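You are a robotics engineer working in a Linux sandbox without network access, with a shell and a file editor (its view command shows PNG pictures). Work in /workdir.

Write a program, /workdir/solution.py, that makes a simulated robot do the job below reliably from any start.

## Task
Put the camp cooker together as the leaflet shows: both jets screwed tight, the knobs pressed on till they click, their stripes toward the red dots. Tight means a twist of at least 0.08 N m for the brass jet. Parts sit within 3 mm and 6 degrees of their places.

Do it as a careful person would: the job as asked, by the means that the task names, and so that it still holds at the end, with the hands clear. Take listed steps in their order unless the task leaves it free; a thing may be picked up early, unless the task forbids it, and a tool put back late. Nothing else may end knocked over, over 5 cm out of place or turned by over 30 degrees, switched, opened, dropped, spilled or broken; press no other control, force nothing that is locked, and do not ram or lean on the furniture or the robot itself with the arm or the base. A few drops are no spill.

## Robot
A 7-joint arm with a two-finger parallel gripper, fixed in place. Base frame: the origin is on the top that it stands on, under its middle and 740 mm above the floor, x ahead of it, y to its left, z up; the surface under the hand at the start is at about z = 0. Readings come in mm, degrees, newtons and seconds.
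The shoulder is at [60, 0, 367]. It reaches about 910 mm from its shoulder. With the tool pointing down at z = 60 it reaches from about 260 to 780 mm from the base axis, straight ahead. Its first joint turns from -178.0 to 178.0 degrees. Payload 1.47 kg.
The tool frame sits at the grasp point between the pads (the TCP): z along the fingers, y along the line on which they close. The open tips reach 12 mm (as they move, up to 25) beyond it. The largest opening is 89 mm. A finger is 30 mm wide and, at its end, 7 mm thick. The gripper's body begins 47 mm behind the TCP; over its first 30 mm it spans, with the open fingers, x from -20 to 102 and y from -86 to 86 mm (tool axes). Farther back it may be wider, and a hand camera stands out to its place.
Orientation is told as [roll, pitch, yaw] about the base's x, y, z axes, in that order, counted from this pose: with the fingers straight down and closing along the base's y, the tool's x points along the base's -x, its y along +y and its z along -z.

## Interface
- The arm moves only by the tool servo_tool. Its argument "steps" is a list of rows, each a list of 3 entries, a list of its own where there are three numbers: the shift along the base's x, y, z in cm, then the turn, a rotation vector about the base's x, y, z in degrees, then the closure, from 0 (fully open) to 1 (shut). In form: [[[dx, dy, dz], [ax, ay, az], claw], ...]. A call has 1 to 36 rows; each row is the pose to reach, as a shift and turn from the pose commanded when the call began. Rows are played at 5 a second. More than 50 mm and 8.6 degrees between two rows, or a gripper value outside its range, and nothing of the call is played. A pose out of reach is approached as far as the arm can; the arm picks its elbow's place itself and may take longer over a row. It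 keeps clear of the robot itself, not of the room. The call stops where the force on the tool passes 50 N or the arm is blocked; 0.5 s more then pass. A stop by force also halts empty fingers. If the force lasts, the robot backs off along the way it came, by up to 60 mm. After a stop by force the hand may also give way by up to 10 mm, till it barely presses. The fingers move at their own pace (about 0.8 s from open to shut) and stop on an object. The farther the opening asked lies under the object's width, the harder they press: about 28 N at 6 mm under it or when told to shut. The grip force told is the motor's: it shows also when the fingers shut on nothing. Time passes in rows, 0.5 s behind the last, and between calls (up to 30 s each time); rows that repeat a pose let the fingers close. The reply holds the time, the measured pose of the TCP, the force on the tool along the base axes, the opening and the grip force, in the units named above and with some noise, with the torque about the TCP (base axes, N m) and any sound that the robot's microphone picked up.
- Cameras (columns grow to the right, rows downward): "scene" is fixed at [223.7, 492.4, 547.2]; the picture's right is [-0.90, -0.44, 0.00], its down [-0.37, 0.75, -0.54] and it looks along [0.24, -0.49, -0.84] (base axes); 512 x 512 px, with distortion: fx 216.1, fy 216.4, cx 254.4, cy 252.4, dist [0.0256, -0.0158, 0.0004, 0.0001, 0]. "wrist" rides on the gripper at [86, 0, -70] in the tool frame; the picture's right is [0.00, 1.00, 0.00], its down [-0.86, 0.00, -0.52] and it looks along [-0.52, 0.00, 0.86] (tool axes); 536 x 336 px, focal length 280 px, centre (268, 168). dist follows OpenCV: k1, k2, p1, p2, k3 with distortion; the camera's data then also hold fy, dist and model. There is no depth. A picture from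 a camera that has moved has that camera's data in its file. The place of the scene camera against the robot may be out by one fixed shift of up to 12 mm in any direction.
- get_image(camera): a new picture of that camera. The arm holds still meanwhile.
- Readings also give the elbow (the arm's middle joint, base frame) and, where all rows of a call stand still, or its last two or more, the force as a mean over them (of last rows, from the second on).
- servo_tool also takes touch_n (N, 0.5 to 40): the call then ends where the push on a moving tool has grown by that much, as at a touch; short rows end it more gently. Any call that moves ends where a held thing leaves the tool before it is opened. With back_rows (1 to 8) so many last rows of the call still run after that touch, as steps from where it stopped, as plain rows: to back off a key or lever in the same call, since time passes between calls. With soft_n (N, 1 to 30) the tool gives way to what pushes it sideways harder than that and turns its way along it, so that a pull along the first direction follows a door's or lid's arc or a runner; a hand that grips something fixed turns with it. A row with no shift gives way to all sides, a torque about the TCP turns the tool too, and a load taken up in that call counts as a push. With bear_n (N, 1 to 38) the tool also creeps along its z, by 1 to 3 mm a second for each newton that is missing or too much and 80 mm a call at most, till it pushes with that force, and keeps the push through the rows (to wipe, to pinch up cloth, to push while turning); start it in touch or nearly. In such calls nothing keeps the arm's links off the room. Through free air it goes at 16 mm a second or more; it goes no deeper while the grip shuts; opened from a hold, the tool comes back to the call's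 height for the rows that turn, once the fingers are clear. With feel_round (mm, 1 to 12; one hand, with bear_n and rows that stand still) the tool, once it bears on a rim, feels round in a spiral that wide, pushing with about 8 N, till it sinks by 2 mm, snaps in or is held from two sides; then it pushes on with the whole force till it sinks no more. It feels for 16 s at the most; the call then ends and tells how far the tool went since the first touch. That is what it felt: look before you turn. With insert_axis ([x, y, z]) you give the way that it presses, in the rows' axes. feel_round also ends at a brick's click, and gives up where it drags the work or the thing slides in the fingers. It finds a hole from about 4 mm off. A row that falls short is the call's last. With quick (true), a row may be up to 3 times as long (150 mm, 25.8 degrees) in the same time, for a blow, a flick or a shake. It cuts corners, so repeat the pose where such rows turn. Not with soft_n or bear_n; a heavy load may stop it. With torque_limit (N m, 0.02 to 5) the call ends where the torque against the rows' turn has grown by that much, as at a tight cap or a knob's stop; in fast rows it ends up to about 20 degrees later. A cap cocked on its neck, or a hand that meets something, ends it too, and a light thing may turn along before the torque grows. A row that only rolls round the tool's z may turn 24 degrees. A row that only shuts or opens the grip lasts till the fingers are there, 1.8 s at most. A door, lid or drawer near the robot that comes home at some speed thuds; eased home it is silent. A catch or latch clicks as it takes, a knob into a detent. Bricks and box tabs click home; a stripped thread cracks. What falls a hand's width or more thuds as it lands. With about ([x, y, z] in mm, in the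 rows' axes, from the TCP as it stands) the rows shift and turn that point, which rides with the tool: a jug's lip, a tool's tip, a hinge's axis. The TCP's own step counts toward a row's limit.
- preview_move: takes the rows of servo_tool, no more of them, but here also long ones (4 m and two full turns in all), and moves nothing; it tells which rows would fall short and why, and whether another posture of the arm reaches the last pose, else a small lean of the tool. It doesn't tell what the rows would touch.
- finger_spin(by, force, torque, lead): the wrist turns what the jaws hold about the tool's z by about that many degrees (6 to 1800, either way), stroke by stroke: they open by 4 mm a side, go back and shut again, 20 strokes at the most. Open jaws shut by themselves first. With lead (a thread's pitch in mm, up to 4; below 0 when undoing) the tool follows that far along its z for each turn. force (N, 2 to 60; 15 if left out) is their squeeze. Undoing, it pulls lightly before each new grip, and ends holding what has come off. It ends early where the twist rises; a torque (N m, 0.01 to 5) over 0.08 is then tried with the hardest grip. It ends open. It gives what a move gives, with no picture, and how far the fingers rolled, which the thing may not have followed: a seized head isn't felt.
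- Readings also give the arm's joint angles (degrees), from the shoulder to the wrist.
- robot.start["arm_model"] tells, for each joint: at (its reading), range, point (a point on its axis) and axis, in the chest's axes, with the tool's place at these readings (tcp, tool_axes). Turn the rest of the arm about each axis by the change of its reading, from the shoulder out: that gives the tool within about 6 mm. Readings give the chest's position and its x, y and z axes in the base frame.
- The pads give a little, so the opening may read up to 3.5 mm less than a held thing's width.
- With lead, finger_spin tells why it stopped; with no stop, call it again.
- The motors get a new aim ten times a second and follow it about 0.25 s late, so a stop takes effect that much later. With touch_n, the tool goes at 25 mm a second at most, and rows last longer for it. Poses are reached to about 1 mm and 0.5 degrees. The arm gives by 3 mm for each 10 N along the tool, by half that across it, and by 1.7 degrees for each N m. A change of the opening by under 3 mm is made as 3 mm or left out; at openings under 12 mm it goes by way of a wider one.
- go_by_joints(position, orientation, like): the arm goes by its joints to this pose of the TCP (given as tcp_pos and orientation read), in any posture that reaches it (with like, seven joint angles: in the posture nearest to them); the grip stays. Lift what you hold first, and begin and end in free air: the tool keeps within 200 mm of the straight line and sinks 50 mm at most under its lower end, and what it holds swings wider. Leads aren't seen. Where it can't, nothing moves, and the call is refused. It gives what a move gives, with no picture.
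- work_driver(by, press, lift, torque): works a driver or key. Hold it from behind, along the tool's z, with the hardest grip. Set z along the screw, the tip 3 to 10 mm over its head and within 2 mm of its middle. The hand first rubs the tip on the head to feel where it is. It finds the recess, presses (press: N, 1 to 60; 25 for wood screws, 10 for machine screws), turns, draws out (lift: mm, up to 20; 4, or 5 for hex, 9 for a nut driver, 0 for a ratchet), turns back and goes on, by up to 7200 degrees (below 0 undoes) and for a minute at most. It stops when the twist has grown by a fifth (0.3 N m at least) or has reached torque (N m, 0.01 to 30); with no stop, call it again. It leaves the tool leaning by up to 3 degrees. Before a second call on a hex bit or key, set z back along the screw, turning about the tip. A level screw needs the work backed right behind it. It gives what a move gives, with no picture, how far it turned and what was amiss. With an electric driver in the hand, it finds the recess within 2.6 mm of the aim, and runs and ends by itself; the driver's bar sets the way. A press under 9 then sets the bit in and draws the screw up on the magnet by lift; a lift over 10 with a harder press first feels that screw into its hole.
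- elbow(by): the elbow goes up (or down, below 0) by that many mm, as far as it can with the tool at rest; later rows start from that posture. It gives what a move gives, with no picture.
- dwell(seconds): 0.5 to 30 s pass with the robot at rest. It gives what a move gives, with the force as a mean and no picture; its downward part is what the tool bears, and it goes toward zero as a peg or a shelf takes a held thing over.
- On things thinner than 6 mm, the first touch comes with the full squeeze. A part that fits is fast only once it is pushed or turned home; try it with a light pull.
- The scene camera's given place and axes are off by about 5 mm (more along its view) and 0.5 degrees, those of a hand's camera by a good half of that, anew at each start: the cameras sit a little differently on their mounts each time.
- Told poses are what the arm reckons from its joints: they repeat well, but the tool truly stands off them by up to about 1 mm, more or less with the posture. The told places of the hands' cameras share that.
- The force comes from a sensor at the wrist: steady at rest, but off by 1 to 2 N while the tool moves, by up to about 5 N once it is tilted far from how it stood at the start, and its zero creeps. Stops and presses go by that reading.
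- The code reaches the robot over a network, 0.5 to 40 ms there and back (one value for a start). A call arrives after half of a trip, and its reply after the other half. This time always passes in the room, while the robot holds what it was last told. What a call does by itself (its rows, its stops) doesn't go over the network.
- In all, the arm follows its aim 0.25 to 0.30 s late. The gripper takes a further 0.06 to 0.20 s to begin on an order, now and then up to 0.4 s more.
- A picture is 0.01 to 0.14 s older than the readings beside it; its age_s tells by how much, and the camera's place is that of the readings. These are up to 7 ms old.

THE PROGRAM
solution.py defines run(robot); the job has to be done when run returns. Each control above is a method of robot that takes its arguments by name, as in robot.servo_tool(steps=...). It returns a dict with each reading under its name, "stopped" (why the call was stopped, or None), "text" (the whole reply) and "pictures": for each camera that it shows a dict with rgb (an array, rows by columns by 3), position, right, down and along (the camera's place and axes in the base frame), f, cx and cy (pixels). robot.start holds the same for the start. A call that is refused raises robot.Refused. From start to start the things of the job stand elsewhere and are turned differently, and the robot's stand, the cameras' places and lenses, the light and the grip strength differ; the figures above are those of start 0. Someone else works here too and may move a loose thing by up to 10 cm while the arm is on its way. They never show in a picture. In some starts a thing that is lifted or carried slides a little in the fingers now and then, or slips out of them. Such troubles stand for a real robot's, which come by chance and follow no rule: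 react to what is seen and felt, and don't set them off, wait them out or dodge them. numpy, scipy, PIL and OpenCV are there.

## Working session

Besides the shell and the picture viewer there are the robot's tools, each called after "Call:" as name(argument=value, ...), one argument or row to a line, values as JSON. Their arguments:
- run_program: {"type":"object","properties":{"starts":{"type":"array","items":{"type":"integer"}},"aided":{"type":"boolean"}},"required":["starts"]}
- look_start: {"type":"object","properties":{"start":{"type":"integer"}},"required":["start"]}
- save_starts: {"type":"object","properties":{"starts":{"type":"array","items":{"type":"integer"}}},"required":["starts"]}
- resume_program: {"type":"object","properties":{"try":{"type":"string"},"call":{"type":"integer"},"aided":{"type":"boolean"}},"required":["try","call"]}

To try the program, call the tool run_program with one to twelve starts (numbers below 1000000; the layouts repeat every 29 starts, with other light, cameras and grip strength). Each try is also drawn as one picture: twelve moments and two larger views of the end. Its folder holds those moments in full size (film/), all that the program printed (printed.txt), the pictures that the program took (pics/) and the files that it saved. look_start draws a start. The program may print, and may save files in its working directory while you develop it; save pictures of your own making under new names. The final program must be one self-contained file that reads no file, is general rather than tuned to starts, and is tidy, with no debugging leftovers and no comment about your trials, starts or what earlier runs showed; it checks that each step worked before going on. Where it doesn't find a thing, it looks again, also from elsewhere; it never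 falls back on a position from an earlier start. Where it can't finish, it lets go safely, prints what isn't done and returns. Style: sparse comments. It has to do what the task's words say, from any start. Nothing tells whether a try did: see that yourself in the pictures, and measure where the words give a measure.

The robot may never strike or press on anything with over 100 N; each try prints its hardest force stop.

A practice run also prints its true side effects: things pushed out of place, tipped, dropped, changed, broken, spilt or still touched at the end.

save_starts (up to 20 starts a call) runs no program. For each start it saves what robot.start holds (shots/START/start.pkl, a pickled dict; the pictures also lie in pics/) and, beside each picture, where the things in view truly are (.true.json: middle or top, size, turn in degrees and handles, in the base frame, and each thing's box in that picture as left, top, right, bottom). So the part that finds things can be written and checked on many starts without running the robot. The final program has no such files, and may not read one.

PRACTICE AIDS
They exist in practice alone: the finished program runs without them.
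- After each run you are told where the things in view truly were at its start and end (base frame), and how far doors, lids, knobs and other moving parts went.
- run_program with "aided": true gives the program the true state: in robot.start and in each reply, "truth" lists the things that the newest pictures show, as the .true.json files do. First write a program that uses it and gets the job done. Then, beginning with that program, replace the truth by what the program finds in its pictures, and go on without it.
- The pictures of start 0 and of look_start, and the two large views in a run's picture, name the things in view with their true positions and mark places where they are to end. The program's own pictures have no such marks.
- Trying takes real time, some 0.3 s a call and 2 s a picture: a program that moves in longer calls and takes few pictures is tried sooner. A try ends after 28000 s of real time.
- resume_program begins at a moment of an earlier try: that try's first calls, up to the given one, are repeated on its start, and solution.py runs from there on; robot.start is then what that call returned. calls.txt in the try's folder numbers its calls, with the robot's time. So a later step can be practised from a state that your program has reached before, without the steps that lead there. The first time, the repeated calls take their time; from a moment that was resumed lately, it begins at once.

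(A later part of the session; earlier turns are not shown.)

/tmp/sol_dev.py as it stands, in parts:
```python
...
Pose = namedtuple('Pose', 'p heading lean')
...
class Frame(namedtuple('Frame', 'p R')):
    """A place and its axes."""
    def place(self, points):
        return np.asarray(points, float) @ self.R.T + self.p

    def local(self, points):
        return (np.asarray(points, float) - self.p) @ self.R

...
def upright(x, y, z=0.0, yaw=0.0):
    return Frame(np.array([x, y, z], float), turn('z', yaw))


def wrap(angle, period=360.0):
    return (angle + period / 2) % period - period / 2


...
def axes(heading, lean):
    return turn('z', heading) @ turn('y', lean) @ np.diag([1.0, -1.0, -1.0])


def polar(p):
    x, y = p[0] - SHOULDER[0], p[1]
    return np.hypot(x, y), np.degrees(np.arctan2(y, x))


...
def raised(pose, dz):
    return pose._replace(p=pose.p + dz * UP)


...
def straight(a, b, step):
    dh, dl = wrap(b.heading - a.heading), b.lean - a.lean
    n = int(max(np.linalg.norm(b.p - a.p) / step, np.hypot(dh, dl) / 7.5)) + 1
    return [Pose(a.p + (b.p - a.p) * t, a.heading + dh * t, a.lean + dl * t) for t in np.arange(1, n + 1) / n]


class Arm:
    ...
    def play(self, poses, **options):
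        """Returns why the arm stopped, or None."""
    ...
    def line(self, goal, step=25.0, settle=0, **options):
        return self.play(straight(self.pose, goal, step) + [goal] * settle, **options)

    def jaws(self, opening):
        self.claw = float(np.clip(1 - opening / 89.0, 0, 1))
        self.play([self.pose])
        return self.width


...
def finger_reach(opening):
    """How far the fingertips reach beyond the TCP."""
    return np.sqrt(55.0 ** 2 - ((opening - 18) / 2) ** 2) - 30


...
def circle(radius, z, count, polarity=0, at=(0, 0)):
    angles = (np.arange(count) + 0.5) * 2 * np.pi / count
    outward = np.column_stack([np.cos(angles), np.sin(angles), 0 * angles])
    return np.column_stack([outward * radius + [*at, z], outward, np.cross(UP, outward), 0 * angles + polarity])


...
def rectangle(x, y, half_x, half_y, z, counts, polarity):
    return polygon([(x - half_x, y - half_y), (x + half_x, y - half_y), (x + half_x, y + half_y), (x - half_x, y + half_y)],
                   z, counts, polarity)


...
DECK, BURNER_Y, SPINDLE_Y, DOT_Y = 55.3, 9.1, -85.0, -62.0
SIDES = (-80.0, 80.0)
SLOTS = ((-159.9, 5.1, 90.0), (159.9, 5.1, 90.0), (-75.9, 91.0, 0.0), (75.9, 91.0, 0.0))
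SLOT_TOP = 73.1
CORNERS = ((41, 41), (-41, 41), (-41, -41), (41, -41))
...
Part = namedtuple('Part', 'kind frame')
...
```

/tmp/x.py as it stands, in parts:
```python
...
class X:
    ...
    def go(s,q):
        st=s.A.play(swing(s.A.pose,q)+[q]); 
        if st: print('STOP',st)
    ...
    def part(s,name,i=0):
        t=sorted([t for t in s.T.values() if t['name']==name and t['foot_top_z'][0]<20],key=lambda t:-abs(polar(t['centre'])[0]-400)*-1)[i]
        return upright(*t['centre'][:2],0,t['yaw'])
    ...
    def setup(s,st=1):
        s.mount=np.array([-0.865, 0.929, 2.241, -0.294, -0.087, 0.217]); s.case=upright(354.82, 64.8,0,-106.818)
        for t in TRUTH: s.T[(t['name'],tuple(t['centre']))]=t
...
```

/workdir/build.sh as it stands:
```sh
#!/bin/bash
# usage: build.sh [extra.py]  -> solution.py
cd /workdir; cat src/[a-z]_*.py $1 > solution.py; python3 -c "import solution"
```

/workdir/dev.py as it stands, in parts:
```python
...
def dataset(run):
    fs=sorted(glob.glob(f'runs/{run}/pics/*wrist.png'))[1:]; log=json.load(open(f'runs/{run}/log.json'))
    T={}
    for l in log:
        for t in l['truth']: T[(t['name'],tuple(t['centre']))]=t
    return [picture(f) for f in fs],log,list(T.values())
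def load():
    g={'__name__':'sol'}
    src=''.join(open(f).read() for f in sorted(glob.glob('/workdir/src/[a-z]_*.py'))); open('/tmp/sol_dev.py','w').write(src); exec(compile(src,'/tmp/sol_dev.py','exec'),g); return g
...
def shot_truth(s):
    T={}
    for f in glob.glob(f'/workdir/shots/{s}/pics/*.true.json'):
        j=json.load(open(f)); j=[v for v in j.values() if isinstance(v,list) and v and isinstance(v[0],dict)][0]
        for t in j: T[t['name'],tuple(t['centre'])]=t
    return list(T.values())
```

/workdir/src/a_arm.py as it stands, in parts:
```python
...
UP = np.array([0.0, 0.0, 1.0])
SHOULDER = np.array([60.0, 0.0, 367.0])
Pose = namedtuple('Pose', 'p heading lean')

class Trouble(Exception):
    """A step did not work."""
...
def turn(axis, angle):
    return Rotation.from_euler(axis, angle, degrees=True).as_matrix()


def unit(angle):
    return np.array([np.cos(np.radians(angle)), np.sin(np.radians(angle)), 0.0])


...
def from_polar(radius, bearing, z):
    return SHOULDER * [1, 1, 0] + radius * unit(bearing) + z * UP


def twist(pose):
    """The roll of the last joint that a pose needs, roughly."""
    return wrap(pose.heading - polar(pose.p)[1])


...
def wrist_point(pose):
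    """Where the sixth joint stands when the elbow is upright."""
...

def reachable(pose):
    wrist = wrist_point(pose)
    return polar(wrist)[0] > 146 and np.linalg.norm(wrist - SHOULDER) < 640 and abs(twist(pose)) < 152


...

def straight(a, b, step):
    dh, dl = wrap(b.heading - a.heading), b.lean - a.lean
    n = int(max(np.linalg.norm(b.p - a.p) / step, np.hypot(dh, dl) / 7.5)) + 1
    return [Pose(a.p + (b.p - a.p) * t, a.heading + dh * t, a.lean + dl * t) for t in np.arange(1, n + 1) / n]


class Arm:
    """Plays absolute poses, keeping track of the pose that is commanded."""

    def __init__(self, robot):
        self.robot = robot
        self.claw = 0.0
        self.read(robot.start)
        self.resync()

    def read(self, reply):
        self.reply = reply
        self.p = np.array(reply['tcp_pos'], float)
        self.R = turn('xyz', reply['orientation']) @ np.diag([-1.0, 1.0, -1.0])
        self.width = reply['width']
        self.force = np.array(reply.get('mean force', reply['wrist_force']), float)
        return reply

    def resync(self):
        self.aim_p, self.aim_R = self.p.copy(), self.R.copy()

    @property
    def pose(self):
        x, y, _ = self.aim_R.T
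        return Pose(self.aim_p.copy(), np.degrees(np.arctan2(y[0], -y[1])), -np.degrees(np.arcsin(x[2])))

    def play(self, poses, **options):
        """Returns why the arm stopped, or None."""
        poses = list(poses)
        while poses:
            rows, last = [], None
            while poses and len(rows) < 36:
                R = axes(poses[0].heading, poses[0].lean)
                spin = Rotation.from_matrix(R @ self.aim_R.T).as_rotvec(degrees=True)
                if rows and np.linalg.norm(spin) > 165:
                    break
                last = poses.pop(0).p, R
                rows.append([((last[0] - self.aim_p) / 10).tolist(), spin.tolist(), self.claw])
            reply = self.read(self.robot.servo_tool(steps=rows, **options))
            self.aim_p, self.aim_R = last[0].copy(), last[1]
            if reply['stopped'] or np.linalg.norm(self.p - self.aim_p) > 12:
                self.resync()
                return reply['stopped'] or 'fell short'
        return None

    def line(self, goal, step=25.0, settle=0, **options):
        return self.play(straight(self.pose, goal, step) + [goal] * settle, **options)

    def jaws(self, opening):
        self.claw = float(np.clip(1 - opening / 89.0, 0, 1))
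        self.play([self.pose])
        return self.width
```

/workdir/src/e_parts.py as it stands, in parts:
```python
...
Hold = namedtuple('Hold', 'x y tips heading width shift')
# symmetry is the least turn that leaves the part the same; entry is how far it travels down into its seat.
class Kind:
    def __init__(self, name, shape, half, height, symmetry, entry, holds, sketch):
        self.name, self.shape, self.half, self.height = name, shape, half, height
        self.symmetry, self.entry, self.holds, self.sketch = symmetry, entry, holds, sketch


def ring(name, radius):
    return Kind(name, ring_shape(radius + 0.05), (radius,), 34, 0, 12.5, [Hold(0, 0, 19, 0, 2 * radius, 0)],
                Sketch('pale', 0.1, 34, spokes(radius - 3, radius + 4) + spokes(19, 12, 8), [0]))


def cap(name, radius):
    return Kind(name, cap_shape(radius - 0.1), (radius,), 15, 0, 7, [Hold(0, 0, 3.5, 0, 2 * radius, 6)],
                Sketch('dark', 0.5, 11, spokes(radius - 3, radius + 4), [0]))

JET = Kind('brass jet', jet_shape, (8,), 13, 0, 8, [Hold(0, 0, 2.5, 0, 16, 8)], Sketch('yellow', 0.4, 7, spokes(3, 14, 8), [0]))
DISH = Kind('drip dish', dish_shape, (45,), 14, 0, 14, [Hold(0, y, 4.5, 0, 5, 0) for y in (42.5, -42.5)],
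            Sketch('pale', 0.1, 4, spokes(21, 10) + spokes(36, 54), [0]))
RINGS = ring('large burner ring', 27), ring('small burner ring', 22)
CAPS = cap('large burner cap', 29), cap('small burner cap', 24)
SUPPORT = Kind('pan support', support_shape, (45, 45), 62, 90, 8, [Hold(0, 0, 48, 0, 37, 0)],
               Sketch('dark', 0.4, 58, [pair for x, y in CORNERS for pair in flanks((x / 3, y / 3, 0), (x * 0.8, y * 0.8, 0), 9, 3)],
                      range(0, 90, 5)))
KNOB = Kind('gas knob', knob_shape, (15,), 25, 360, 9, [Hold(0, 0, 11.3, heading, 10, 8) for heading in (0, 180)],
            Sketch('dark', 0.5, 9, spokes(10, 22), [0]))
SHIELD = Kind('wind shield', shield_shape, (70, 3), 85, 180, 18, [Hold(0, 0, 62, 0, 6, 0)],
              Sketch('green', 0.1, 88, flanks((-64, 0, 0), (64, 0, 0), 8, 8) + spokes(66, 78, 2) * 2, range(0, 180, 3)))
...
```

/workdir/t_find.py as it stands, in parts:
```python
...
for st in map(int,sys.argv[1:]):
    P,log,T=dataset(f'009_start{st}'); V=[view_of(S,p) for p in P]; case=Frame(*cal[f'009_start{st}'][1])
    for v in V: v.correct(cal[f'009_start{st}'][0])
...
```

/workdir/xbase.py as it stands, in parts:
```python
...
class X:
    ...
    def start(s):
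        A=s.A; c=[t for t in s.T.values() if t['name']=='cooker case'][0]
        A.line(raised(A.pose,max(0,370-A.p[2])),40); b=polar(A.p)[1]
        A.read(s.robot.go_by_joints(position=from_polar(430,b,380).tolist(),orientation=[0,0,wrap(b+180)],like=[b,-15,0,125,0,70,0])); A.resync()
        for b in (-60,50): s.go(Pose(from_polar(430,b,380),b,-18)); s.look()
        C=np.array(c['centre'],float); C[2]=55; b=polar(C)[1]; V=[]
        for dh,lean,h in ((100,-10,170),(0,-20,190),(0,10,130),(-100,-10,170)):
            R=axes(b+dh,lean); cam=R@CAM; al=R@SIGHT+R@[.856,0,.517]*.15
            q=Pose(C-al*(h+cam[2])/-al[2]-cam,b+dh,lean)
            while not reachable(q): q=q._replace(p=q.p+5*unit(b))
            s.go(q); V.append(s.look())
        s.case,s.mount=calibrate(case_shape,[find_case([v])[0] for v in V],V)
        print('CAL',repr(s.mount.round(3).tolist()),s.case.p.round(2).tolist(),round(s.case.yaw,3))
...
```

```bash
cd /workdir
cat > t_tab.py <<'E'
from dev import *
import pickle
S=load(); globals().update({k:v for k,v in S.items() if k[0]!='_'})
TR={}
for st in range(20):
    T=shot_truth(st)
    if st<10:
        T2=dataset(f'009_start{st}')[2]; T={(t['name'],tuple(t['centre'])):t for t in T+T2}; T=list(T.values())
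    U=[]
    for t in T:
        if not any(u['name']==t['name'] and np.hypot(*np.subtract(u['centre'],t['centre'])[:2])<8 for u in U): U.append(t)
    TR[st]=U
    c=[t for t in U if t['name']=='cooker case'][0]; case=upright(*c['centre'][:2],0,c['yaw'])*upright(-6.6,1.9)
    def pr(x,y): r,b=polar(case.place([x,y,0])); return '%d/%d'%(r,wrap(case.yaw+90-b))
    rk=[t for t in U if 'rack' in t['name']]
    print(st,len(U),c['centre'][:2],c['yaw'],'spin',[pr(x,-85) for x in SIDES],'stud',[pr(x,9) for x in SIDES],'slots',[pr(x,y) for x,y,_ in SLOTS],'rack',[(int(polar(t['centre'])[0]),int(wrap(t['yaw']-polar(t['centre'])[1],180))) for t in rk])
pickle.dump(TR,open('truth.pkl','wb'))
E
python3 t_tab.py; cat runs/005_start17/printed.txt | head -30 | cut -c1-200; cat runs/006_start17/printed.txt | head -30 | cut -c1-200
```

```text
0 19 [272.0, 111.0] -98.0 spin ['251/-63', '129/-30'] stud ['305/-47', '215/-17'] slots ['366/-56', '201/3', '363/-37', '295/-13'] rack [(573, 54)]
1 19 [351.0, 59.0] -107.0 spin ['289/-52', '190/-20'] stud ['354/-39', '280/-14'] slots ['408/-48', '268/2', '418/-32', '361/-11'] rack [(439, 30)]
2 16 [282.0, 26.0] -95.0 spin ['189/-44', '138/11'] stud ['264/-29', '231/6'] slots ['309/-43', '250/25', '336/-22', '312/4'] rack []
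3 19 [377.0, 146.0] -97.0 spin ['344/-51', '240/-27'] stud ['409/-41', '326/-19'] slots ['463/-49', '305/-5', '471/-34', '406/-16'] rack [(618, 38)]
4 19 [282.0, 174.0] -101.0 spin ['316/-71', '172/-53'] stud ['357/-56', '240/-35'] slots ['425/-63', '200/-17', '405/-46', '312/-27'] rack [(598, 39)]
5 19 [277.0, 30.0] -86.0 spin ['169/-36', '147/23'] stud ['250/-23', '236/14'] slots ['289/-38', '264/31', '326/-17', '316/9'] rack [(482, 28)]
6 19 [273.0, 56.0] -94.0 spin ['201/-51', '125/1'] stud ['270/-35', '219/0'] slots ['320/-47', '230/20', '338/-26', '301/0'] rack [(486, 72)]
7 19 [295.0, 206.0] 92.0 spin ['343/161', '423/140'] stud ['256/154', '356/130'] slots ['237/172', '422/123', '188/142', '305/119'] rack [(567, 35)]
8 19 [299.0, 77.0] -91.0 spin ['228/-47', '154/-2'] stud ['299/-34', '248/-1'] slots ['348/-45', '255/16', '368/-26', '330/-2'] rack [(500, 29)]
9 19 [286.0, 76.0] -89.0 spin ['214/-47', '144/0'] stud ['286/-33', '238/0'] slots ['334/-45', '247/19', '355/-25', '320/0'] rack [(480, 55)]
10 16 [335.0, -26.0] -102.0 spin ['224/-31', '195/12'] stud ['308/-22', '288/8'] slots ['344/-35', '306/23', '384/-17', '369/5'] rack [(448, 56)]
11 16 [298.0, 158.0] -89.0 spin ['287/-56', '176/-27'] stud ['348/-43', '264/-17'] slots ['404/-52', '247/0', '408/-35', '344/-14'] rack []
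12 15 [275.0, 126.0] -90.0 spin ['250/-58', '142/-21'] stud ['310/-43', '231/-13'] slots ['367/-52', '223/7', '371/-34', '313/-10'] rack []
13 16 [362.0, 174.0] -88.0 spin ['336/-48', '242/-21'] stud ['405/-38', '331/-15'] slots ['456/-46', '315/-1', '470/-31', '411/-13'] rack []
14 16 [301.0, 33.0] -95.0 spin ['208/-42', '155/7'] stud ['285/-29', '248/4'] slots ['328/-42', '263/22', '357/-22', '330/2'] rack []
15 16 [267.0, -3.0] -94.0 spin ['157/-38', '138/26'] stud ['238/-24', '226/15'] slots ['278/-39', '256/33', '313/-17', '305/10'] rack []
16 16 [282.0, 58.0] -91.0 spin ['202/-47', '138/4'] stud ['275/-32', '232/2'] slots ['322/-45', '245/21', '345/-24', '313/1'] rack []
17 16 [370.0, 92.0] -83.0 spin ['274/-30', '236/4'] stud ['358/-23', '330/3'] slots ['393/-34', '340/17', '433/-18', '412/2'] rack []
18 16 [363.0, 155.0] -89.0 spin ['324/-46', '235/-18'] stud ['395/-36', '325/-13'] slots ['444/-45', '312/0', '461/-30', '406/-11'] rack []
19 16 [287.0, 73.0] -93.0 spin ['221/-50', '140/-4'] stud ['289/-36', '234/-2'] slots ['340/-47', '239/16', '357/-27', '316/-2'] rack [(546, 54)]
t: 4.7
tcp_pos: [399.7, 0.1, 380.0]
orientation: [0.1, 0.0, 179.8]
wrist_force: [0.2, -0.2, -0.1]
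wrist_torque: [0.02, 0.02, 0.0]
width: 88.8
finger_force: 0.1
joint angles: [0.3, -27.1, -0.2, 133.9, -0.2, 73.2, 0.4]
elbow: [-26.7, -1.0, 652.0]
chest position: [-0.1, -0.2, 367.1]
chest axes: [[1.0, 0.0, 0.0], [0.0, 1.0, 0.0], [0.0, 0.0, 1.0]]
[260, 0, 25] [  0.   0. 180.] {'stopped': None, 'text': 'every row is in reach', 'every row is in reach': '', 'pictures': {}}
[240, 0, 25] [  0.   0. 180.] {'stopped': None, 'text': 'every row is in reach', 'every row is in reach': '', 'pictures': {}}
[220, 0, 25] [  0.   0. 180.] {'stopped': None, 'text': 'would fall short: row 1, 2 (row 1: joint 2, 4 at its end (1 is at the shoulder); short by 9.0 mm and 0.0 degrees; another posture of the arm re
[200, 0, 25] [  0.   0. 180.] {'stopped': None, 'text': 'would fall short: row 1, 2 (row 1: joint 2, 4 at its end (1 is at the shoulder); short by 28.0 mm and 0.0 degrees; another posture of the arm r
[188, -72, 25] [  0.   0. 151.] {'stopped': None, 'text': 'would fall short: row 1, 2 (row 1: joint 2, 4 at its end (1 is at the shoulder); short by 25.0 mm and 2.0 degrees; another posture of the arm
[211, -39, 25] [  0.   0. 166.] {'stopped': None, 'text': 'would fall short: row 1, 2 (row 1: joint 2, 4 at its end (1 is at the shoulder); short by 12.0 mm and 1.0 degrees; another posture of the arm
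[182, 80, 90] [   0.    0. -147.] {'stopped': None, 'text': 'would fall short: row 1, 2 (row 1: joint 2, 4 at its end (1 is at the shoulder); short by 29.0 mm and 3.0 degrees; another posture of the a
[170, 0, 90] [  0.   0. 180.] {'stopped': None, 'text': 'would fall short: row 1, 2 (row 1: joint 2, 4 at its end (1 is at the shoulder); short by 54.0 mm and 0.0 degrees; no clear posture reaches the
[61, -190, 40] [ 0.  0. 90.] {'stopped': None, 'text': "would fall short: row 1, 2 (row 1: the arm would meet the robot's body; short by 31.0 mm and 6.0 degrees; another posture of the arm reaches the
[780, 0, 25] [  0.   0. 180.] {'stopped': None, 'text': 'every row is in reach', 'every row is in reach': '', 'pictures': {}}
[800, 0, 25] [  0.   0. 180.] {'stopped': None, 'text': 'would fall short: row 1, 2 (row 1: the arm is stretched; short by 19.0 mm and 0.0 degrees; no clear posture reaches the last pose from here; it
[211, -39, 25] [ 0.  0. 90.] {'stopped': None, 'text': 'would fall short: row 1, 2 (row 1: joint 2, 4 at its end (1 is at the shoulder); short by 14.0 mm and 4.0 degrees; no clear posture reaches the 
[300, -39, 25] [ 0.  0. 90.] {'stopped': None, 'text': 'every row is in reach', 'every row is in reach': '', 'pictures': {}}
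[211, -39, 25] [  0.   0. 135.] {'stopped': None, 'text': 'would fall short: row 1, 2 (row 1: joint 2, 4 at its end (1 is at the shoulder); short by 13.0 mm and 2.0 degrees; another posture of the arm
[300, -39, 25] [  0.   0. 135.] {'stopped': None, 'text': 'every row is in reach', 'every row is in reach': '', 'pictures': {}}
[211, -39, 25] [ 0.  0. 60.] {'stopped': None, 'text': 'would fall short: row 1, 2 (row 1: joint 2, 4 at its end (1 is at the shoulder); short by 14.0 mm and 5.0 degrees; no clear posture reaches the 
[300, -39, 25] [ 0.  0. 60.] {'stopped': None, 'text': 'every row is in reach', 'every row is in reach': '', 'pictures': {}}
[211, -39, 25] [ 0.  0. 30.] {'stopped': None, 'text': 'would fall short: row 1, 2 (row 1: joint 4, 7 at its end (1 is at the shoulder); short by 17.0 mm and 8.0 degrees; no clear posture reaches the 
[300, -39, 25] [ 0.  0. 30.] {'stopped': None, 'text': 'every row is in reach', 'every row is in reach': '', 'pictures': {}}
[ 0.1  0.1 -0.5]
[   0. -120.    0.] 3 0 t 1.9 [ 0.2  0.9 -0.5] [   0.1   -0.2 -179.8] -> [ 0.3  0.9 -0.5] [0.1, -0.2, -179.8]
[   0.  120. -100.] 4 0 t 2.1 [-0.2 -0.2  0.8] [   0.    -0.1 -180. ] -> [-0.2 -0.1  0.8] [0.0, -0.1, -179.9]
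[  0.   0. 100.] 3 0 t 1.2 [ 0.2 -0.6  0.3] [   0.     0.  -179.9] -> [ 0.4 -0.6  0.1] [0.0, -0.1, -179.9]
[   0. -120.    0.] 3 1 t 2.1 [0.3 0.7 0. ] [   0.    -0.1 -179.9] -> [0.3 0.6 0. ] [0.0, -0.1, -179.9]
[   0.  120. -100.] 4 1 t 2.3 [ 0.5 -0.4  0.7] [   0.    -0.1 -179.9] -> [ 0.5 -0.3  0.6] [0.0, -0.1, -179.9]
[  0.   0. 100.] 3 1 t 1.3 [-0.3 -0.1  0.4] [   0.     0.  -179.9] -> [-0.3 -0.1  0.3] [0.0, -0.1, -179.9]
[   0. -120.    0.] 3 2 t 1.7 [ 0.  -0.7  0.1] [   0.    -0.1 -179.9] -> [ 0.  -0.6  0.1] [0.0, -0.1, -179.9]
[   0.  120. -100.] 4 2 t 1.7 [ 0.1 -0.2 -0.2] [   0.    -0.1 -179.9] -> [ 0.2 -0.4  0. ] [0.0, -0.1, -179.9]
[  0.   0. 100.] 3 2 t 1.6 [-0.2 -0.5  0.1] [   0.    -0.1 -179.9] -> [-0.2 -0.5  0. ] [0.0, -0.1, -179.9]
[0.3 0.  0. ] 1 1 t 0.9 [-0.5 -0.5  0. ] [   0.    -0.1 -179.9] -> [-0.5 -0.5  0. ] [0.0, -0.1, -179.9]
[0.3 0.  0. ] 1 1 t 0.9 [0.3 0.  0. ] [   0.    -0.1 -179.9] -> [0.2 0.  0. ] [0.0, -0.1, -179.9]
[0.3 0.  0. ] 1 1 t 1.0 [-0.1  0.   0. ] [   0.    -0.1 -179.9] -> [-0.1  0.   0. ] [0.0, -0.1, -179.9]
[1. 0. 0.] 1 1 t 0.9 [ 0.3 -0.8 -0.2] [   0.    -0.1 -179.9] -> [ 0.2 -0.7 -0.3] [0.0, -0.1, -179.9]
[-1.  0.  0.] 1 1 t 0.9 [-0.  -0.1 -0.2] [   0.    -0.1 -179.9] -> [ 0.1 -0.2 -0.2] [0.0, -0.1, -179.9]
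[0.  0.5 0. ] 1 1 t 0.9 [ 0.1 -0.7 -0.2] [   0.    -0.1 -179.9] -> [ 0.1 -0.7 -0.2] [0.0, -0.1, -179.9]
[0.  0.5 0. ] 1 1 t 0.9 [ 0.1 -1.2 -0.2] [   0.    -0.1 -179.9] -> [ 0.1 -1.2 -0.2] [0.0, -0.1, -179.9]
[ 0. -2.  0.] 1 1 t 0.9 [ 0.4 -0.3 -0.2] [   0.    -0.1 -179.9] -> [ 0.4 -0.2 -0.2] [0.0, -0.1, -179.9]
[ 0.  0. -1.] 1 1 t 1.0 [ 0.1 -0.1 -0.3] [   0.    -0.1 -179.9] -> [ 0.2 -0.1 -0.2] [0.0, -0.1, -179.9]
[  0.   0. -10.] 1 1 t 0.9 [ 0.1 -0.3  0.5] [   0.    -0.1 -179.9] -> [ 0.1 -0.2  0.6] [0.0, -0.1, -179.9]
[  0.   0. -10.] 1 1 t 0.9 [ 0.4 -0.3  0.1] [   0.    -0.1 -179.9] -> [ 0.5 -0.3  0.3] [0.0, -0.1, -179.9]
[5. 0. 0.] 1 1 t 1.0 [ 0.1 -0.2  0.4] [   0.    -0.1 -179.9] -> [-0.  -0.2  0.3] [0.0, -0.1, -179.9]
[-5.  0.  0.] 1 1 t 1.0 [-0.1 -0.6  0.2] [   0.    -0.1 -179.9] -> [ 0.1 -0.5  0.4] [0.0, -0.1, -179.9]
Traceback (most recent call last):
  File "solution.py", line 54, in run
    o=A.upd(robot.go_by_joints(position=[260,0,250],orientation=[0,0,180],like=like)); print(o['text'])
```

```bash
cd /workdir; cat > x9.py <<'E'
def run(robot):
    s=X(robot); s.setup(); A=s.A; A.jaws(10); L=25
    def probe(q,tag,line):
        A.play(straight(A.pose,raised(A.pose,max(0,q.p[2]+45-A.p[2])),30)); A.line(raised(q,45),30); A.line(raised(q,22),20,1)
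        st=A.line(raised(q,-22),1.5,touch_n=2)
        t=Frame(A.p,A.R); print(tag,bool(st),'bead top in tool',t.local(s.case.place(line)),'M',A.reply['wrist_torque'])
    h=s.case.yaw+180
    for x in (112,104,98,90,80,70,60,50,40):
        R=axes(h,L); probe(Pose(s.case.place([-161,5,140])-R@[x,0,-55],h,L),x,[-161,5,140])
    h=s.case.yaw+90
    for y in (0,15,20,25,30,36,44):
        R=axes(h,L); probe(Pose(s.case.place([-161,-45,140])-R@[100,y,-55],h,L),('y',y),[-161,-45,140])
    A.line(raised(A.pose,60)); 
    for h in (90,0,-90+30):
        s.go(Pose(np.array([330,330,330.]),45+h,0)); robot.get_image(camera='scene')
E
cat xbase.py x9.py >/tmp/x.py; ./build.sh /tmp/x.py; cat shots/1/pics/*scene.json | head -c 600
```

```text
{"position": [396.1, 494.0, 707.3], "right": [-0.8421, 0.5393, 0.0], "down": [0.4777, 0.7459, -0.4641], "along": [-0.2503, -0.3908, -0.8858], "f": 218.6, "cx": 254.4, "cy": 252.4, "fy": 219.0, "dist": [0.0256, -0.0158, 0.0004, 0.0001, 0], "model": "radial", "age_s": 0.026}
```

Call:
resume_program(
  try="016_start1",
  call=134,
)

```text
start 1: the program ran to its end; ended at 478 s after 72 calls; force stops 0; side effects: none; picture: runs/018_start1/film.png
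truly, at the start (base frame, mm): cooker case middle [351.0, 59.0, 39.0], turned -107.0 degrees; drip dish middle [312.0, 544.0, 7.0], turned 102.0 degrees; large burner ring middle [315.0, -477.0, 17.0], turned -54.0 degrees; large burner cap middle [165.0, -400.0, 8.0], turned -10.0 degrees; pan support middle [62.0, 320.0, 31.0], turned -16.0 degrees; drip dish middle [435.0, -272.0, 7.0], turned -112.0 degrees; small burner ring middle [247.0, -222.0, 17.0], turned 168.0 degrees; small burner cap middle [254.0, -380.0, 8.0], turned 148.0 degrees; pan support middle [450.0, -444.0, 31.0], turned 154.0 degrees; wind shield middle [244.0, 368.0, 49.0], turned -94.0 degrees; wind shield middle [286.0, 365.0, 49.0], turned -94.0 degrees; wind shield middle [328.0, 362.0, 49.0], turned -94.0 degrees; wind shield middle [370.0, 359.0, 49.0], turned -94.0 degrees; gas knob middle [23.0, -282.0, 13.0], turned -66.0 degrees; gas knob middle [540.0, -293.0, 13.0], turned 34.0 degrees; cooker leaflet middle [641.0, 11.0, 133.0], turned -89.0 degrees
truly, at the end (base frame, mm): cooker case middle [351.0, 59.0, 39.0], turned -107.0 degrees; drip dish middle [312.0, 544.0, 7.0], turned 102.0 degrees; large burner ring middle [315.0, -477.0, 17.0], turned -54.0 degrees; pan support middle [341.0, -13.0, 86.0], turned -107.0 degrees; drip dish middle [341.0, -13.0, 62.0], turned -95.0 degrees; small burner ring middle [341.0, -13.0, 74.0], turned -161.0 degrees; small burner cap middle [341.0, -14.0, 93.0], turned -167.0 degrees; pan support middle [450.0, -444.0, 31.0], turned 154.0 degrees; wind shield middle [245.0, 368.0, 49.0], turned -94.0 degrees; wind shield middle [287.0, 365.0, 49.0], turned -94.0 degrees; wind shield middle [328.0, 362.0, 49.0], turned -94.0 degrees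; wind shield middle [406.0, 215.0, 98.0], turned 163.0 degrees; gas knob middle [298.0, 167.0, 71.0], turned -106.0 degrees; gas knob middle [540.0, -293.0, 13.0], turned 34.0 degrees; shield rack middle [306.0, 363.0, 13.0], turned -94.0 degrees
112 False bead top in tool [103.29   0.18 -74.94] M [0.12, -0.03, 0.0]
104 True bead top in tool [ 95.9    0.26 -71.62] M [0.2, -0.08, 0.03]
98 True bead top in tool [ 93.32  -0.39 -66.03] M [0.46, -0.15, 0.05]
90 False bead top in tool [ 80.25   0.63 -75.21] M [0.08, -0.03, 0.02]
80 False bead top in tool [ 70.06   0.47 -75.44] M [0.05, 0.02, -0.01]
70 True bead top in tool [ 63.05  -0.05 -69.35] M [0.07, -0.01, 0.0]
60 True bead top in tool [ 54.59   0.36 -65.69] M [0.06, -0.03, 0.03]
50 True bead top in tool [ 44.88  -0.48 -65.96] M [0.07, -0.08, 0.04]
40 True bead top in tool [ 35.57   0.05 -66.03] M [0.08, -0.06, 0.02]
('y', 0) True bead top in tool [ 95.17   1.26 -65.45] M [-0.05, -0.07, 0.0]
('y', 15) False bead top in tool [ 90.9   14.86 -74.8 ] M [0.01, 0.05, 0.01]
('y', 20) True bead top in tool [ 90.99  19.57 -74.5 ] M [-0.01, 0.08, 0.02]
('y', 25) True bead top in tool [ 90.56  25.7  -74.84] M [0.05, 0.14, 0.0]
('y', 30) False bead top in tool [ 90.75  29.47 -74.96] M [0.0, 0.06, 0.02]
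('y', 36) False bead top in tool [ 90.61  35.29 -74.72] M [0.02, 0.07, 0.0]
('y', 44) True bead top in tool [ 90.61  43.48 -75.  ] M [0.02, 0.12, 0.0]
```

```bash
cd /workdir; ls runs/018_start1/pics runs/018_start1/film; python3 - <<'E'
import cv2,glob,numpy as np
fs=sorted(glob.glob('/workdir/runs/018_start1/pics/*scene.png'))[-3:]
ims=[cv2.resize(cv2.imread(f)[60:330,140:400],None,fx=2,fy=2,interpolation=cv2.INTER_CUBIC) for f in fs]
cv2.imwrite('/workdir/v/a.png',np.hstack(ims))
E
```

```text
runs/018_start1/film:
00_281s.png
01_297s.png
02_314s.png
03_354s.png
04_373s.png
05_397s.png
06_418s.png
07_446s.png
08_472s.png
09_475s.png
10_478s.png
11_478s.png

runs/018_start1/pics:
163_wrist.json
163_wrist.png
238_scene.json
238_scene.png
240_scene.json
240_scene.png
242_scene.json
242_scene.png
```

View /workdir/v/a.png

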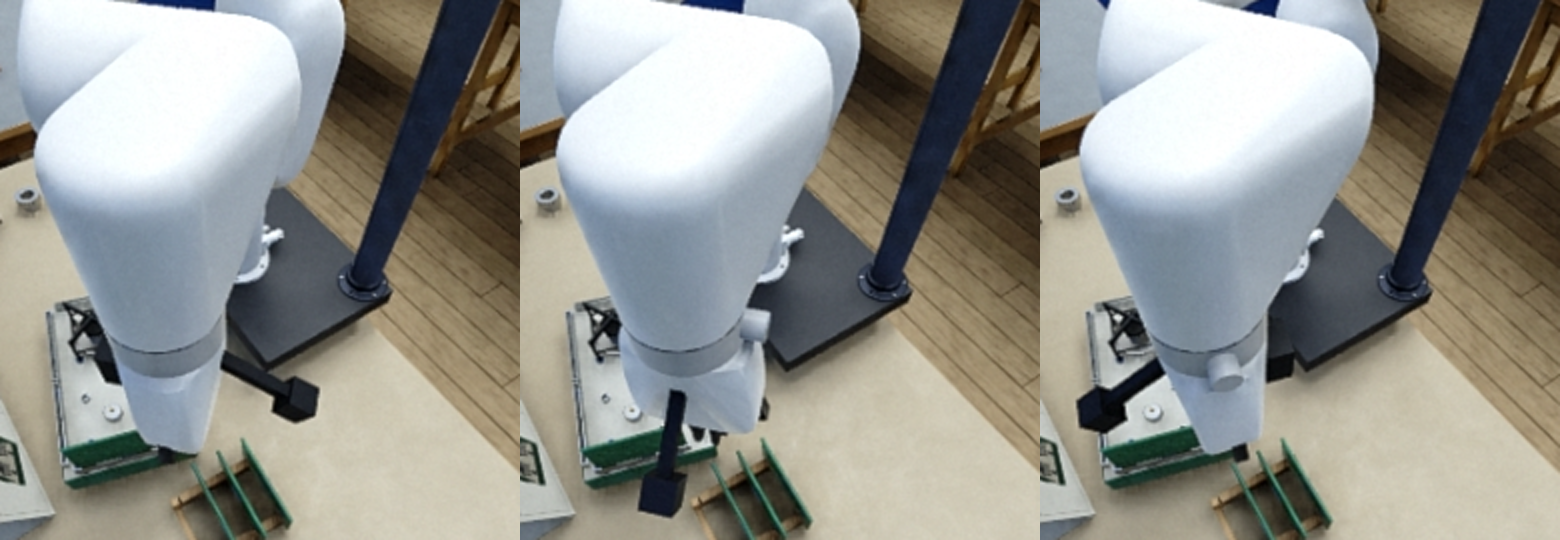

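View /workdir/runs/018_start1/film.png

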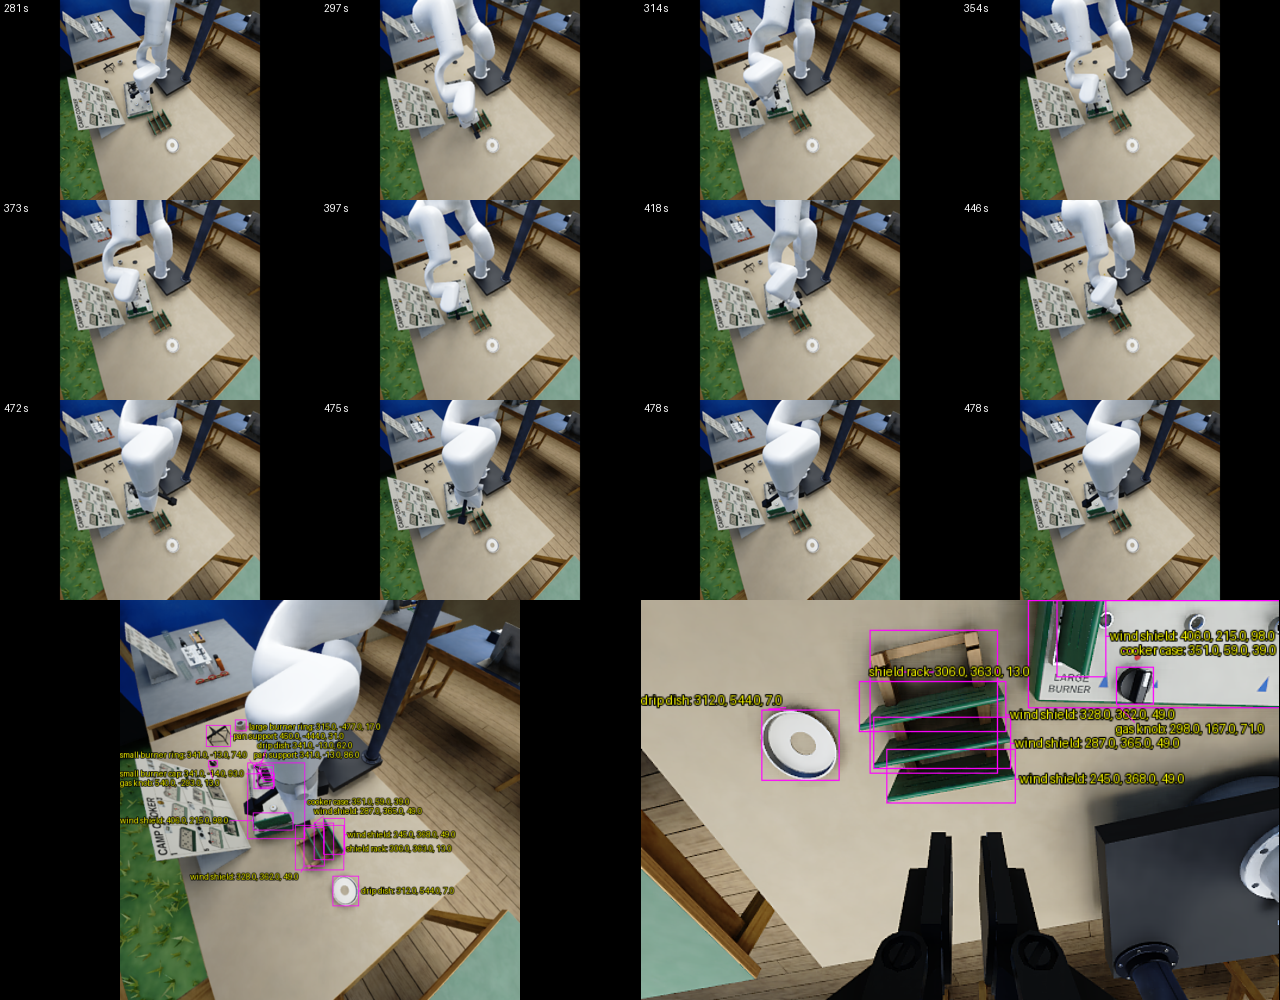

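```bash
cd /workdir
python3 - <<'E'
import re
s=open('src/a_arm.py').read()
a=s.index('def reachable'); b=s.index('def straight')
s=s[:a]+'''def strain(pose):
    """By how much a pose is too near, too far, or brings the elbow too close to the stand's post."""
    wrist = wrist_point(pose)
    (radius, bearing), span = polar(wrist), np.linalg.norm(wrist - SHOULDER)
    rise = np.arctan2(wrist[2] - SHOULDER[2], radius) + np.arccos(np.clip((span ** 2 - 34700) / (595 * span), -1, 1))
    elbow = from_polar(298 * np.cos(rise), bearing, 0)
    return max(0.0, 146 - radius, span - 625, (125 - np.linalg.norm(elbow - POST)) / 2)


def eased(pose):
    """The pose, shifted outward or inward till the arm takes it without strain."""
    radius, bearing = polar(pose.p)
    while strain(pose) > 0:
        pose = pose._replace(p=pose.p + unit(bearing) * (3 if radius < 450 else -3))
    return pose


def tool_at(pose):
    return Frame(pose.p, axes(pose.heading, pose.lean))


'''+s[b:]
s=s.replace("Pose = namedtuple(","POST = np.array([-110.0, 160.0, 0.0])\nPose = namedtuple(",1)
a=s.index('class Arm')
s=s[:a]+'''class Arm:
    """Plays absolute poses, keeping track of the pose that is commanded."""

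    def __init__(self, robot):
        self.robot = robot
        self.claw, self.heard = 0.0, ''
        self.read(robot.start)
        self.aim = self.tool

    def read(self, reply):
        self.tool = Frame(np.array(reply['tcp_pos'], float), turn('xyz', reply['orientation']) @ np.diag([-1.0, 1.0, -1.0]))
        self.width = reply['width']
        self.force = np.array(reply['wrist_force'], float)
        self.heard += str(reply.get('heard', ''))
        return reply

    @property
    def pose(self):
        x, y, _ = self.aim.R.T
        return Pose(self.aim.p.copy(), np.degrees(np.arctan2(y[0], -y[1])), -np.degrees(np.arcsin(x[2])))

    def play(self, poses, **options):
        """Returns why the arm stopped, or None."""
        tools = [tool_at(pose) for pose in poses]
        for first in range(0, len(tools), 36):
            rows = [[((tool.p - self.aim.p) / 10).tolist(), Rotation.from_matrix(tool.R @ self.aim.R.T).as_rotvec(degrees=True).tolist(),
                     self.claw] for tool in tools[first:first + 36]]
            reply = self.read(self.robot.servo_tool(steps=rows, **options))
            self.aim = tools[first + len(rows) - 1]
            if reply['stopped'] or 'out of reach' in reply['text']:
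                self.aim = self.tool
                return reply['stopped'] or 'out of reach'
        return None

    def follow(self, poses):
        stopped = self.play(poses)
        if stopped:
            raise Trouble(stopped)

    def line(self, goal, step=20.0):
        self.follow(straight(self.pose, goal, step) + [goal])

    def touch(self, goal, step=2.0, force=4.0):
        """Moves toward the goal, and tells whether something was in the way."""
        return self.play(straight(self.pose, goal, step), touch_n=force) is not None

    def hop(self, pose):
        """Goes by the joints, so that the elbow ends upright."""
        orientation = Rotation.from_matrix(axes(pose.heading, pose.lean) @ np.diag([-1, 1, -1])).as_euler('xyz', degrees=True)
        like = [polar(pose.p)[1], -20, 0, 140, 0, 50, -twist(pose)]
        reply = self.read(self.robot.go_by_joints(position=pose.p.tolist(), orientation=orientation.tolist(), like=like))
        self.aim = self.tool if reply['stopped'] else tool_at(pose)
        if reply['stopped']:
            raise Trouble(reply['stopped'])

    def jaws(self, opening):
        self.claw = float(np.clip(1 - opening / 89.0, 0, 1))
        self.play([self.pose])
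'''
open('src/a_arm.py','w').write(s)
E
cat > src/g_room.py <<'E'


# ---------------------------------------------------------------- keeping clear
# A block stands on the table and is a row of: x, y, yaw, half length, half width, corner radius, top.

STAND_BLOCKS = [(-30, 41.5, 0, 167, 171.5, 0, 100), (60, 0, 0, 0, 0, 65, 420)]
CASE_BLOCKS = ([(6, 0, 0, 178, 105, 0, DECK)] + [(x, y, yaw, 74, 6, 0, SLOT_TOP) for x, y, yaw in SLOTS]
               + [(x, y, 0, 0, 0, radius, top) for x in SIDES
                  for y, radius, top in ((BURNER_Y, 14.5, 69), (BURNER_Y, 2.5, 77), (SPINDLE_Y, 3, 67))]
               + [(x + dx, BURNER_Y + dy, 0, 0, 0, 7, 63) for x in SIDES for dx, dy in CORNERS])
LEAFLET_BLOCKS = [(0, (193 + y) / 2, 0, 212, (193 - y) / 2, 0, min(268, 2 * y + 30)) for y in range(0, 135, 15)]
RACK_BLOCKS = [(0, 0, 0, 58, 22, 0, 21)]


def blocks_at(rows, frame):
    rows = np.array(rows, float)
    rows[:, [0, 1, 6]] = upright(*frame.p, frame.yaw).place(rows[:, [0, 1, 6]])
    rows[:, 2] += frame.yaw
    return rows


def gap(blocks, points):
    """The least distance of the points from the blocks; heights are better known, so they count threefold."""
    middle = points[:, :2].mean(0)
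    span = np.linalg.norm(points[:, :2] - middle, axis=1).max() + 40
    near = np.linalg.norm(blocks[:, :2] - middle, axis=1) < span + np.hypot(blocks[:, 3], blocks[:, 4]) + blocks[:, 5]
    x, y, yaw, length, width, radius, top = blocks[near & (blocks[:, 6] + 15 > points[:, 2].min())].T
    dx, dy, cos, sin = points[:, :1] - x, points[:, 1:2] - y, np.cos(np.radians(yaw)), np.sin(np.radians(yaw))
    u, v = np.abs(dx * cos + dy * sin) - length, np.abs(dy * cos - dx * sin) - width
    beside = np.hypot(np.maximum(u, 0), np.maximum(v, 0)) + np.minimum(np.maximum(u, v), 0) - radius
    return np.maximum(beside, 3 * (points[:, 2:] - top)).min(initial=40)


def hand_points(opening):
    """The hand's undersides, from the fingertips up to the wrist, in the tool's frame."""
    inner, tip = opening / 2, finger_reach(opening)
    faces = ((-15, 15, inner, inner + 7, tip, 5), (-15, 15, inner + 7, inner + 15, tip - 17, 8),
             (-15, 15, inner + 15, inner + 32, tip - 38, 10), (-22, 22, 0, inner + 42, -47, 15),
             (22, 103, 0, 13, -63, 7), (-40, 40, 0, 75, -75, 20), (-55, 55, 0, 75, -130, 28), (-70, 70, 0, 70, -200, 35))
    return np.array([(x, side * y, z) for x0, x1, y0, y1, z, step in faces for side in (-1, 1)
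                     for x in np.linspace(x0, x1, int((x1 - x0) / step) + 2) for y in np.linspace(y0, y1, int((y1 - y0) / step) + 2)])


def grasp_pose(hold, frame, spin, lean):
    """The tool's pose for a hold on a part at the frame, with the hold turned by spin about the part's axis."""
    heading = frame.yaw + spin + hold.heading
    R, tip = axes(heading, lean), finger_reach(hold.width)
    p = (frame * upright(0, 0, 0, spin)).place([hold.x, hold.y, 0]) - R @ [hold.shift * np.clip(lean / 15, -1, 1), 0, tip - 6]
    p[2] = frame.p[2] + hold.tips - (R @ [15 * np.sign(lean), 0, tip])[2]
    return Pose(p, heading, lean)


def best_spin(kind, hold, frame, lean, blocks, lift):
    """The cheapest way round to take or leave a part at the frame, as (cost, spin)."""
    hand, best = hand_points(hold.width + SLACK), (np.inf, 0)
    for spin in range(0, 360, kind.symmetry or 10):
        pose = grasp_pose(hold, frame, spin, lean)
        tight = max(strain(pose), strain(raised(pose, lift)))
        cost = (twist(pose) / 90) ** 2 + tight
        if abs(twist(pose)) < 155 and tight < 25 and cost < best[0]:
            room = gap(blocks, tool_at(pose).place(hand))
            if room > 1:
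                best = min(best, (cost + max(0, 12 - room) ** 2 / 5, spin))
    return best


Plan = namedtuple('Plan', 'cost part hold lean take leave')


def plan_move(part, seat, blocks, leans=LEANS):
    """The cheapest hold, lean and turns that bring the part to the seat."""
    best = Plan(np.inf, part, None, 0, 0, 0)
    for lean in leans:
        for hold in part.kind.holds:
            cost = abs(lean) / 3 + (lean / 12) ** 2
            if cost < best.cost:
                taking, take = best_spin(part.kind, hold, part.frame, lean, blocks, 10)
                leaving, leave = best_spin(part.kind, hold, seat, lean, blocks, part.kind.entry + 5)
                if cost + taking + leaving < best.cost:
                    best = Plan(cost + taking + leaving, part, hold, lean, take, leave)
    return best


def way_out(pose, z):
    """Poses that go to the height z, and then to the circle on which the arm swings."""
    top = pose._replace(p=np.array([*pose.p[:2], z]))
    circle_pose = Pose(from_polar(SWING_RADIUS, polar(pose.p)[1], z), pose.heading, 0.0)
    return [eased(q) for q in straight(pose, top, 20) + [top]], [eased(q) for q in straight(eased(top), circle_pose, 33)]


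def swing(a, b, step):
    """Poses on the circle from a to b that never roll past the last joint's stop."""
    ends = np.array([[polar(q.p)[1], twist(q)] for q in (a, b)])
    count = int(np.abs((ends[1] - ends[0]) / [step, 3 * step]).max()) + 1
    return [Pose(from_polar(SWING_RADIUS, bearing, b.p[2]), bearing + roll, 0.0) for bearing, roll in np.linspace(*ends, count + 1)[1:]]
E
python3 - <<'E'
s=open('/workdir/src/g_room.py').read()
s=s.replace("RACK_BLOCKS = [(0, 0, 0, 58, 22, 0, 21)]\n","RACK_BLOCKS = [(0, 0, 0, 58, 22, 0, 21)]\nSLACK, SWING_RADIUS = 18.0, 340.0\nLEANS = sorted(range(-30, 31, 3), key=abs)\n")
open('/workdir/src/g_room.py','w').write(s)
s=open('/workdir/src/e_parts.py').read()
s=s.replace('''# symmetry is the least turn that leaves the part the same; entry is how far it travels down into its seat.
class Kind:
    def __init__(self, name, shape, half, height, symmetry, entry, holds, sketch):
        self.name, self.shape, self.half, self.height = name, shape, half, height
        self.symmetry, self.entry, self.holds, self.sketch = symmetry, entry, holds, sketch
''','''

class Kind:
    """symmetry is the least turn that leaves the part the same; entry is how far it goes down into its seat."""

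    def __init__(self, name, shape, half, height, symmetry, entry, holds, sketch):
        self.name, self.shape, self.half, self.height = name, shape, half, height
        self.symmetry, self.entry, self.holds, self.sketch = symmetry, entry, holds, sketch
        if len(half) == 1:
            self.blocks, rim = [(0, 0, 0, 0, 0, half[0], height)], circle(half[0], 0, 16)
        else:
            self.blocks, rim = [(0, 0, 0, *half, 0, height)], rectangle(0, 0, *half, 0, [12, 8], 0)
        self.points = np.vstack([rim[:, :3], rim[:, :3] + height * UP])
''')
s=s.replace("KNOB = Kind(","SUPPORT.blocks = [(0, 0, 45, 58, 0, 3, 62), (0, 0, -45, 58, 0, 3, 62), (0, 0, 0, 41, 41, 3, 31)]\nKNOB = Kind(")
open('/workdir/src/e_parts.py','w').write(s)
E
cat > t_plan.py <<'E'
from dev import *
import pickle,time
S=load(); globals().update({k:v for k,v in S.items() if k[0]!='_'})
TR=pickle.load(open('truth.pkl','rb'))
KINDS={k.name:k for k in (JET,DISH,*RINGS,*CAPS,SUPPORT,KNOB,SHIELD)}
STEPS=[(k,upright(x,y,z,yaw)) for ks,y,z,yaw in (((JET,JET),9.1,69,0),((DISH,DISH),9.1,55.3,0),(RINGS,9.1,57.3,0),(CAPS,9.1,84.7,0),((SUPPORT,SUPPORT),9.1,55.3,0),((KNOB,KNOB),-85,58,90)) for k,x in zip(ks,SIDES)]+[(SHIELD,upright(x,y,55.3,yaw)) for x,y,yaw in SLOTS]
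for st in range(20):
    T=TR[st]; c=[t for t in T if t['name']=='cooker case'][0]; case=upright(*c['centre'][:2],0,c['yaw'])*upright(-6.6,1.9)
    parts=[Part(KINDS[t['name']],upright(*t['centre'][:2],6*(t['name']=='wind shield'),t['yaw']+90*(t['name']=='gas knob'))) for t in T if t['name'] in KINDS]
    fixed=[np.array(STAND_BLOCKS,float),blocks_at(CASE_BLOCKS,case)]+[blocks_at(LEAFLET_BLOCKS,upright(*t['centre'][:2],0,t['yaw'])*upright(0,-96.5)) for t in T if 'leaflet' in t['name']]+[blocks_at(RACK_BLOCKS,p.frame) for p in parts if p.kind is SHIELD]
    out=[]; t0=time.time()
    for kind,seat in STEPS:
        seat=case*seat; plans=[]
        for p in parts:
            if p.kind is kind:
                B=np.vstack(fixed+[blocks_at(q.kind.blocks,q.frame) for q in parts if q is not p])
                plans.append((plan_move(p,seat,B,[0] if kind is JET else LEANS),B))
        if plans:
            pl,B=min(plans,key=lambda p:p[0].cost); parts=[q for q in parts if q is not pl.part]
            if pl.cost>14:
                if pl.hold:
                    a=grasp_pose(pl.hold,pl.part.frame,pl.take,pl.lean); b=grasp_pose(pl.hold,seat,pl.leave,pl.lean); H=hand_points(pl.hold.width+SLACK)
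                    out.append('%s c%d L%d take(r%d t%d s%d g%d) leave(r%d t%d s%d g%d)'%(kind.name.split()[-1],pl.cost,pl.lean,*[v for q in (a,b) for v in (polar(q.p)[0],twist(q),strain(q),gap(B,tool_at(q).place(H)))]))
                else: out.append('%s NONE r%d b%d'%(kind.name,*polar(pl.part.frame.p)))
        fixed.append(blocks_at(kind.blocks,seat))
    print(st,round(time.time()-t0,1),'; '.join(out))
E
python3 t_plan.py
```

```text
0 0.9 knob c19 L-30 take(r392 t77 s0 g28) leave(r131 t149 s0 g11)
1 0.7 brass jet NONE r194 b-58
2 0.8 
3 0.9 brass jet NONE r150 b-3; knob c66 L-12 take(r191 t99 s15 g1) leave(r242 t-27 s22 g11)
4 1.0 knob c17 L27 take(r194 t47 s0 g8) leave(r316 t108 s0 g11); gas knob NONE r170 b-18
5 0.8 gas knob NONE r447 b9
6 0.9 knob c41 L21 take(r271 t24 s0 g1) leave(r124 t1 s3 g7)
7 0.9 
8 0.8 brass jet NONE r195 b-43; gas knob NONE r389 b9
9 0.9 
10 0.7 
11 0.7 
12 0.7 gas knob NONE r393 b18
13 1.1 
14 0.7 
15 0.7 knob c45 L12 take(r232 t126 s15 g11) leave(r155 t-38 s22 g11)
16 0.7 knob c15 L18 take(r458 t-102 s0 g40) leave(r136 t4 s5 g11)
17 0.8 gas knob NONE r148 b-28
18 0.7 brass jet NONE r155 b-14
19 0.7 gas knob NONE r488 b-21
```

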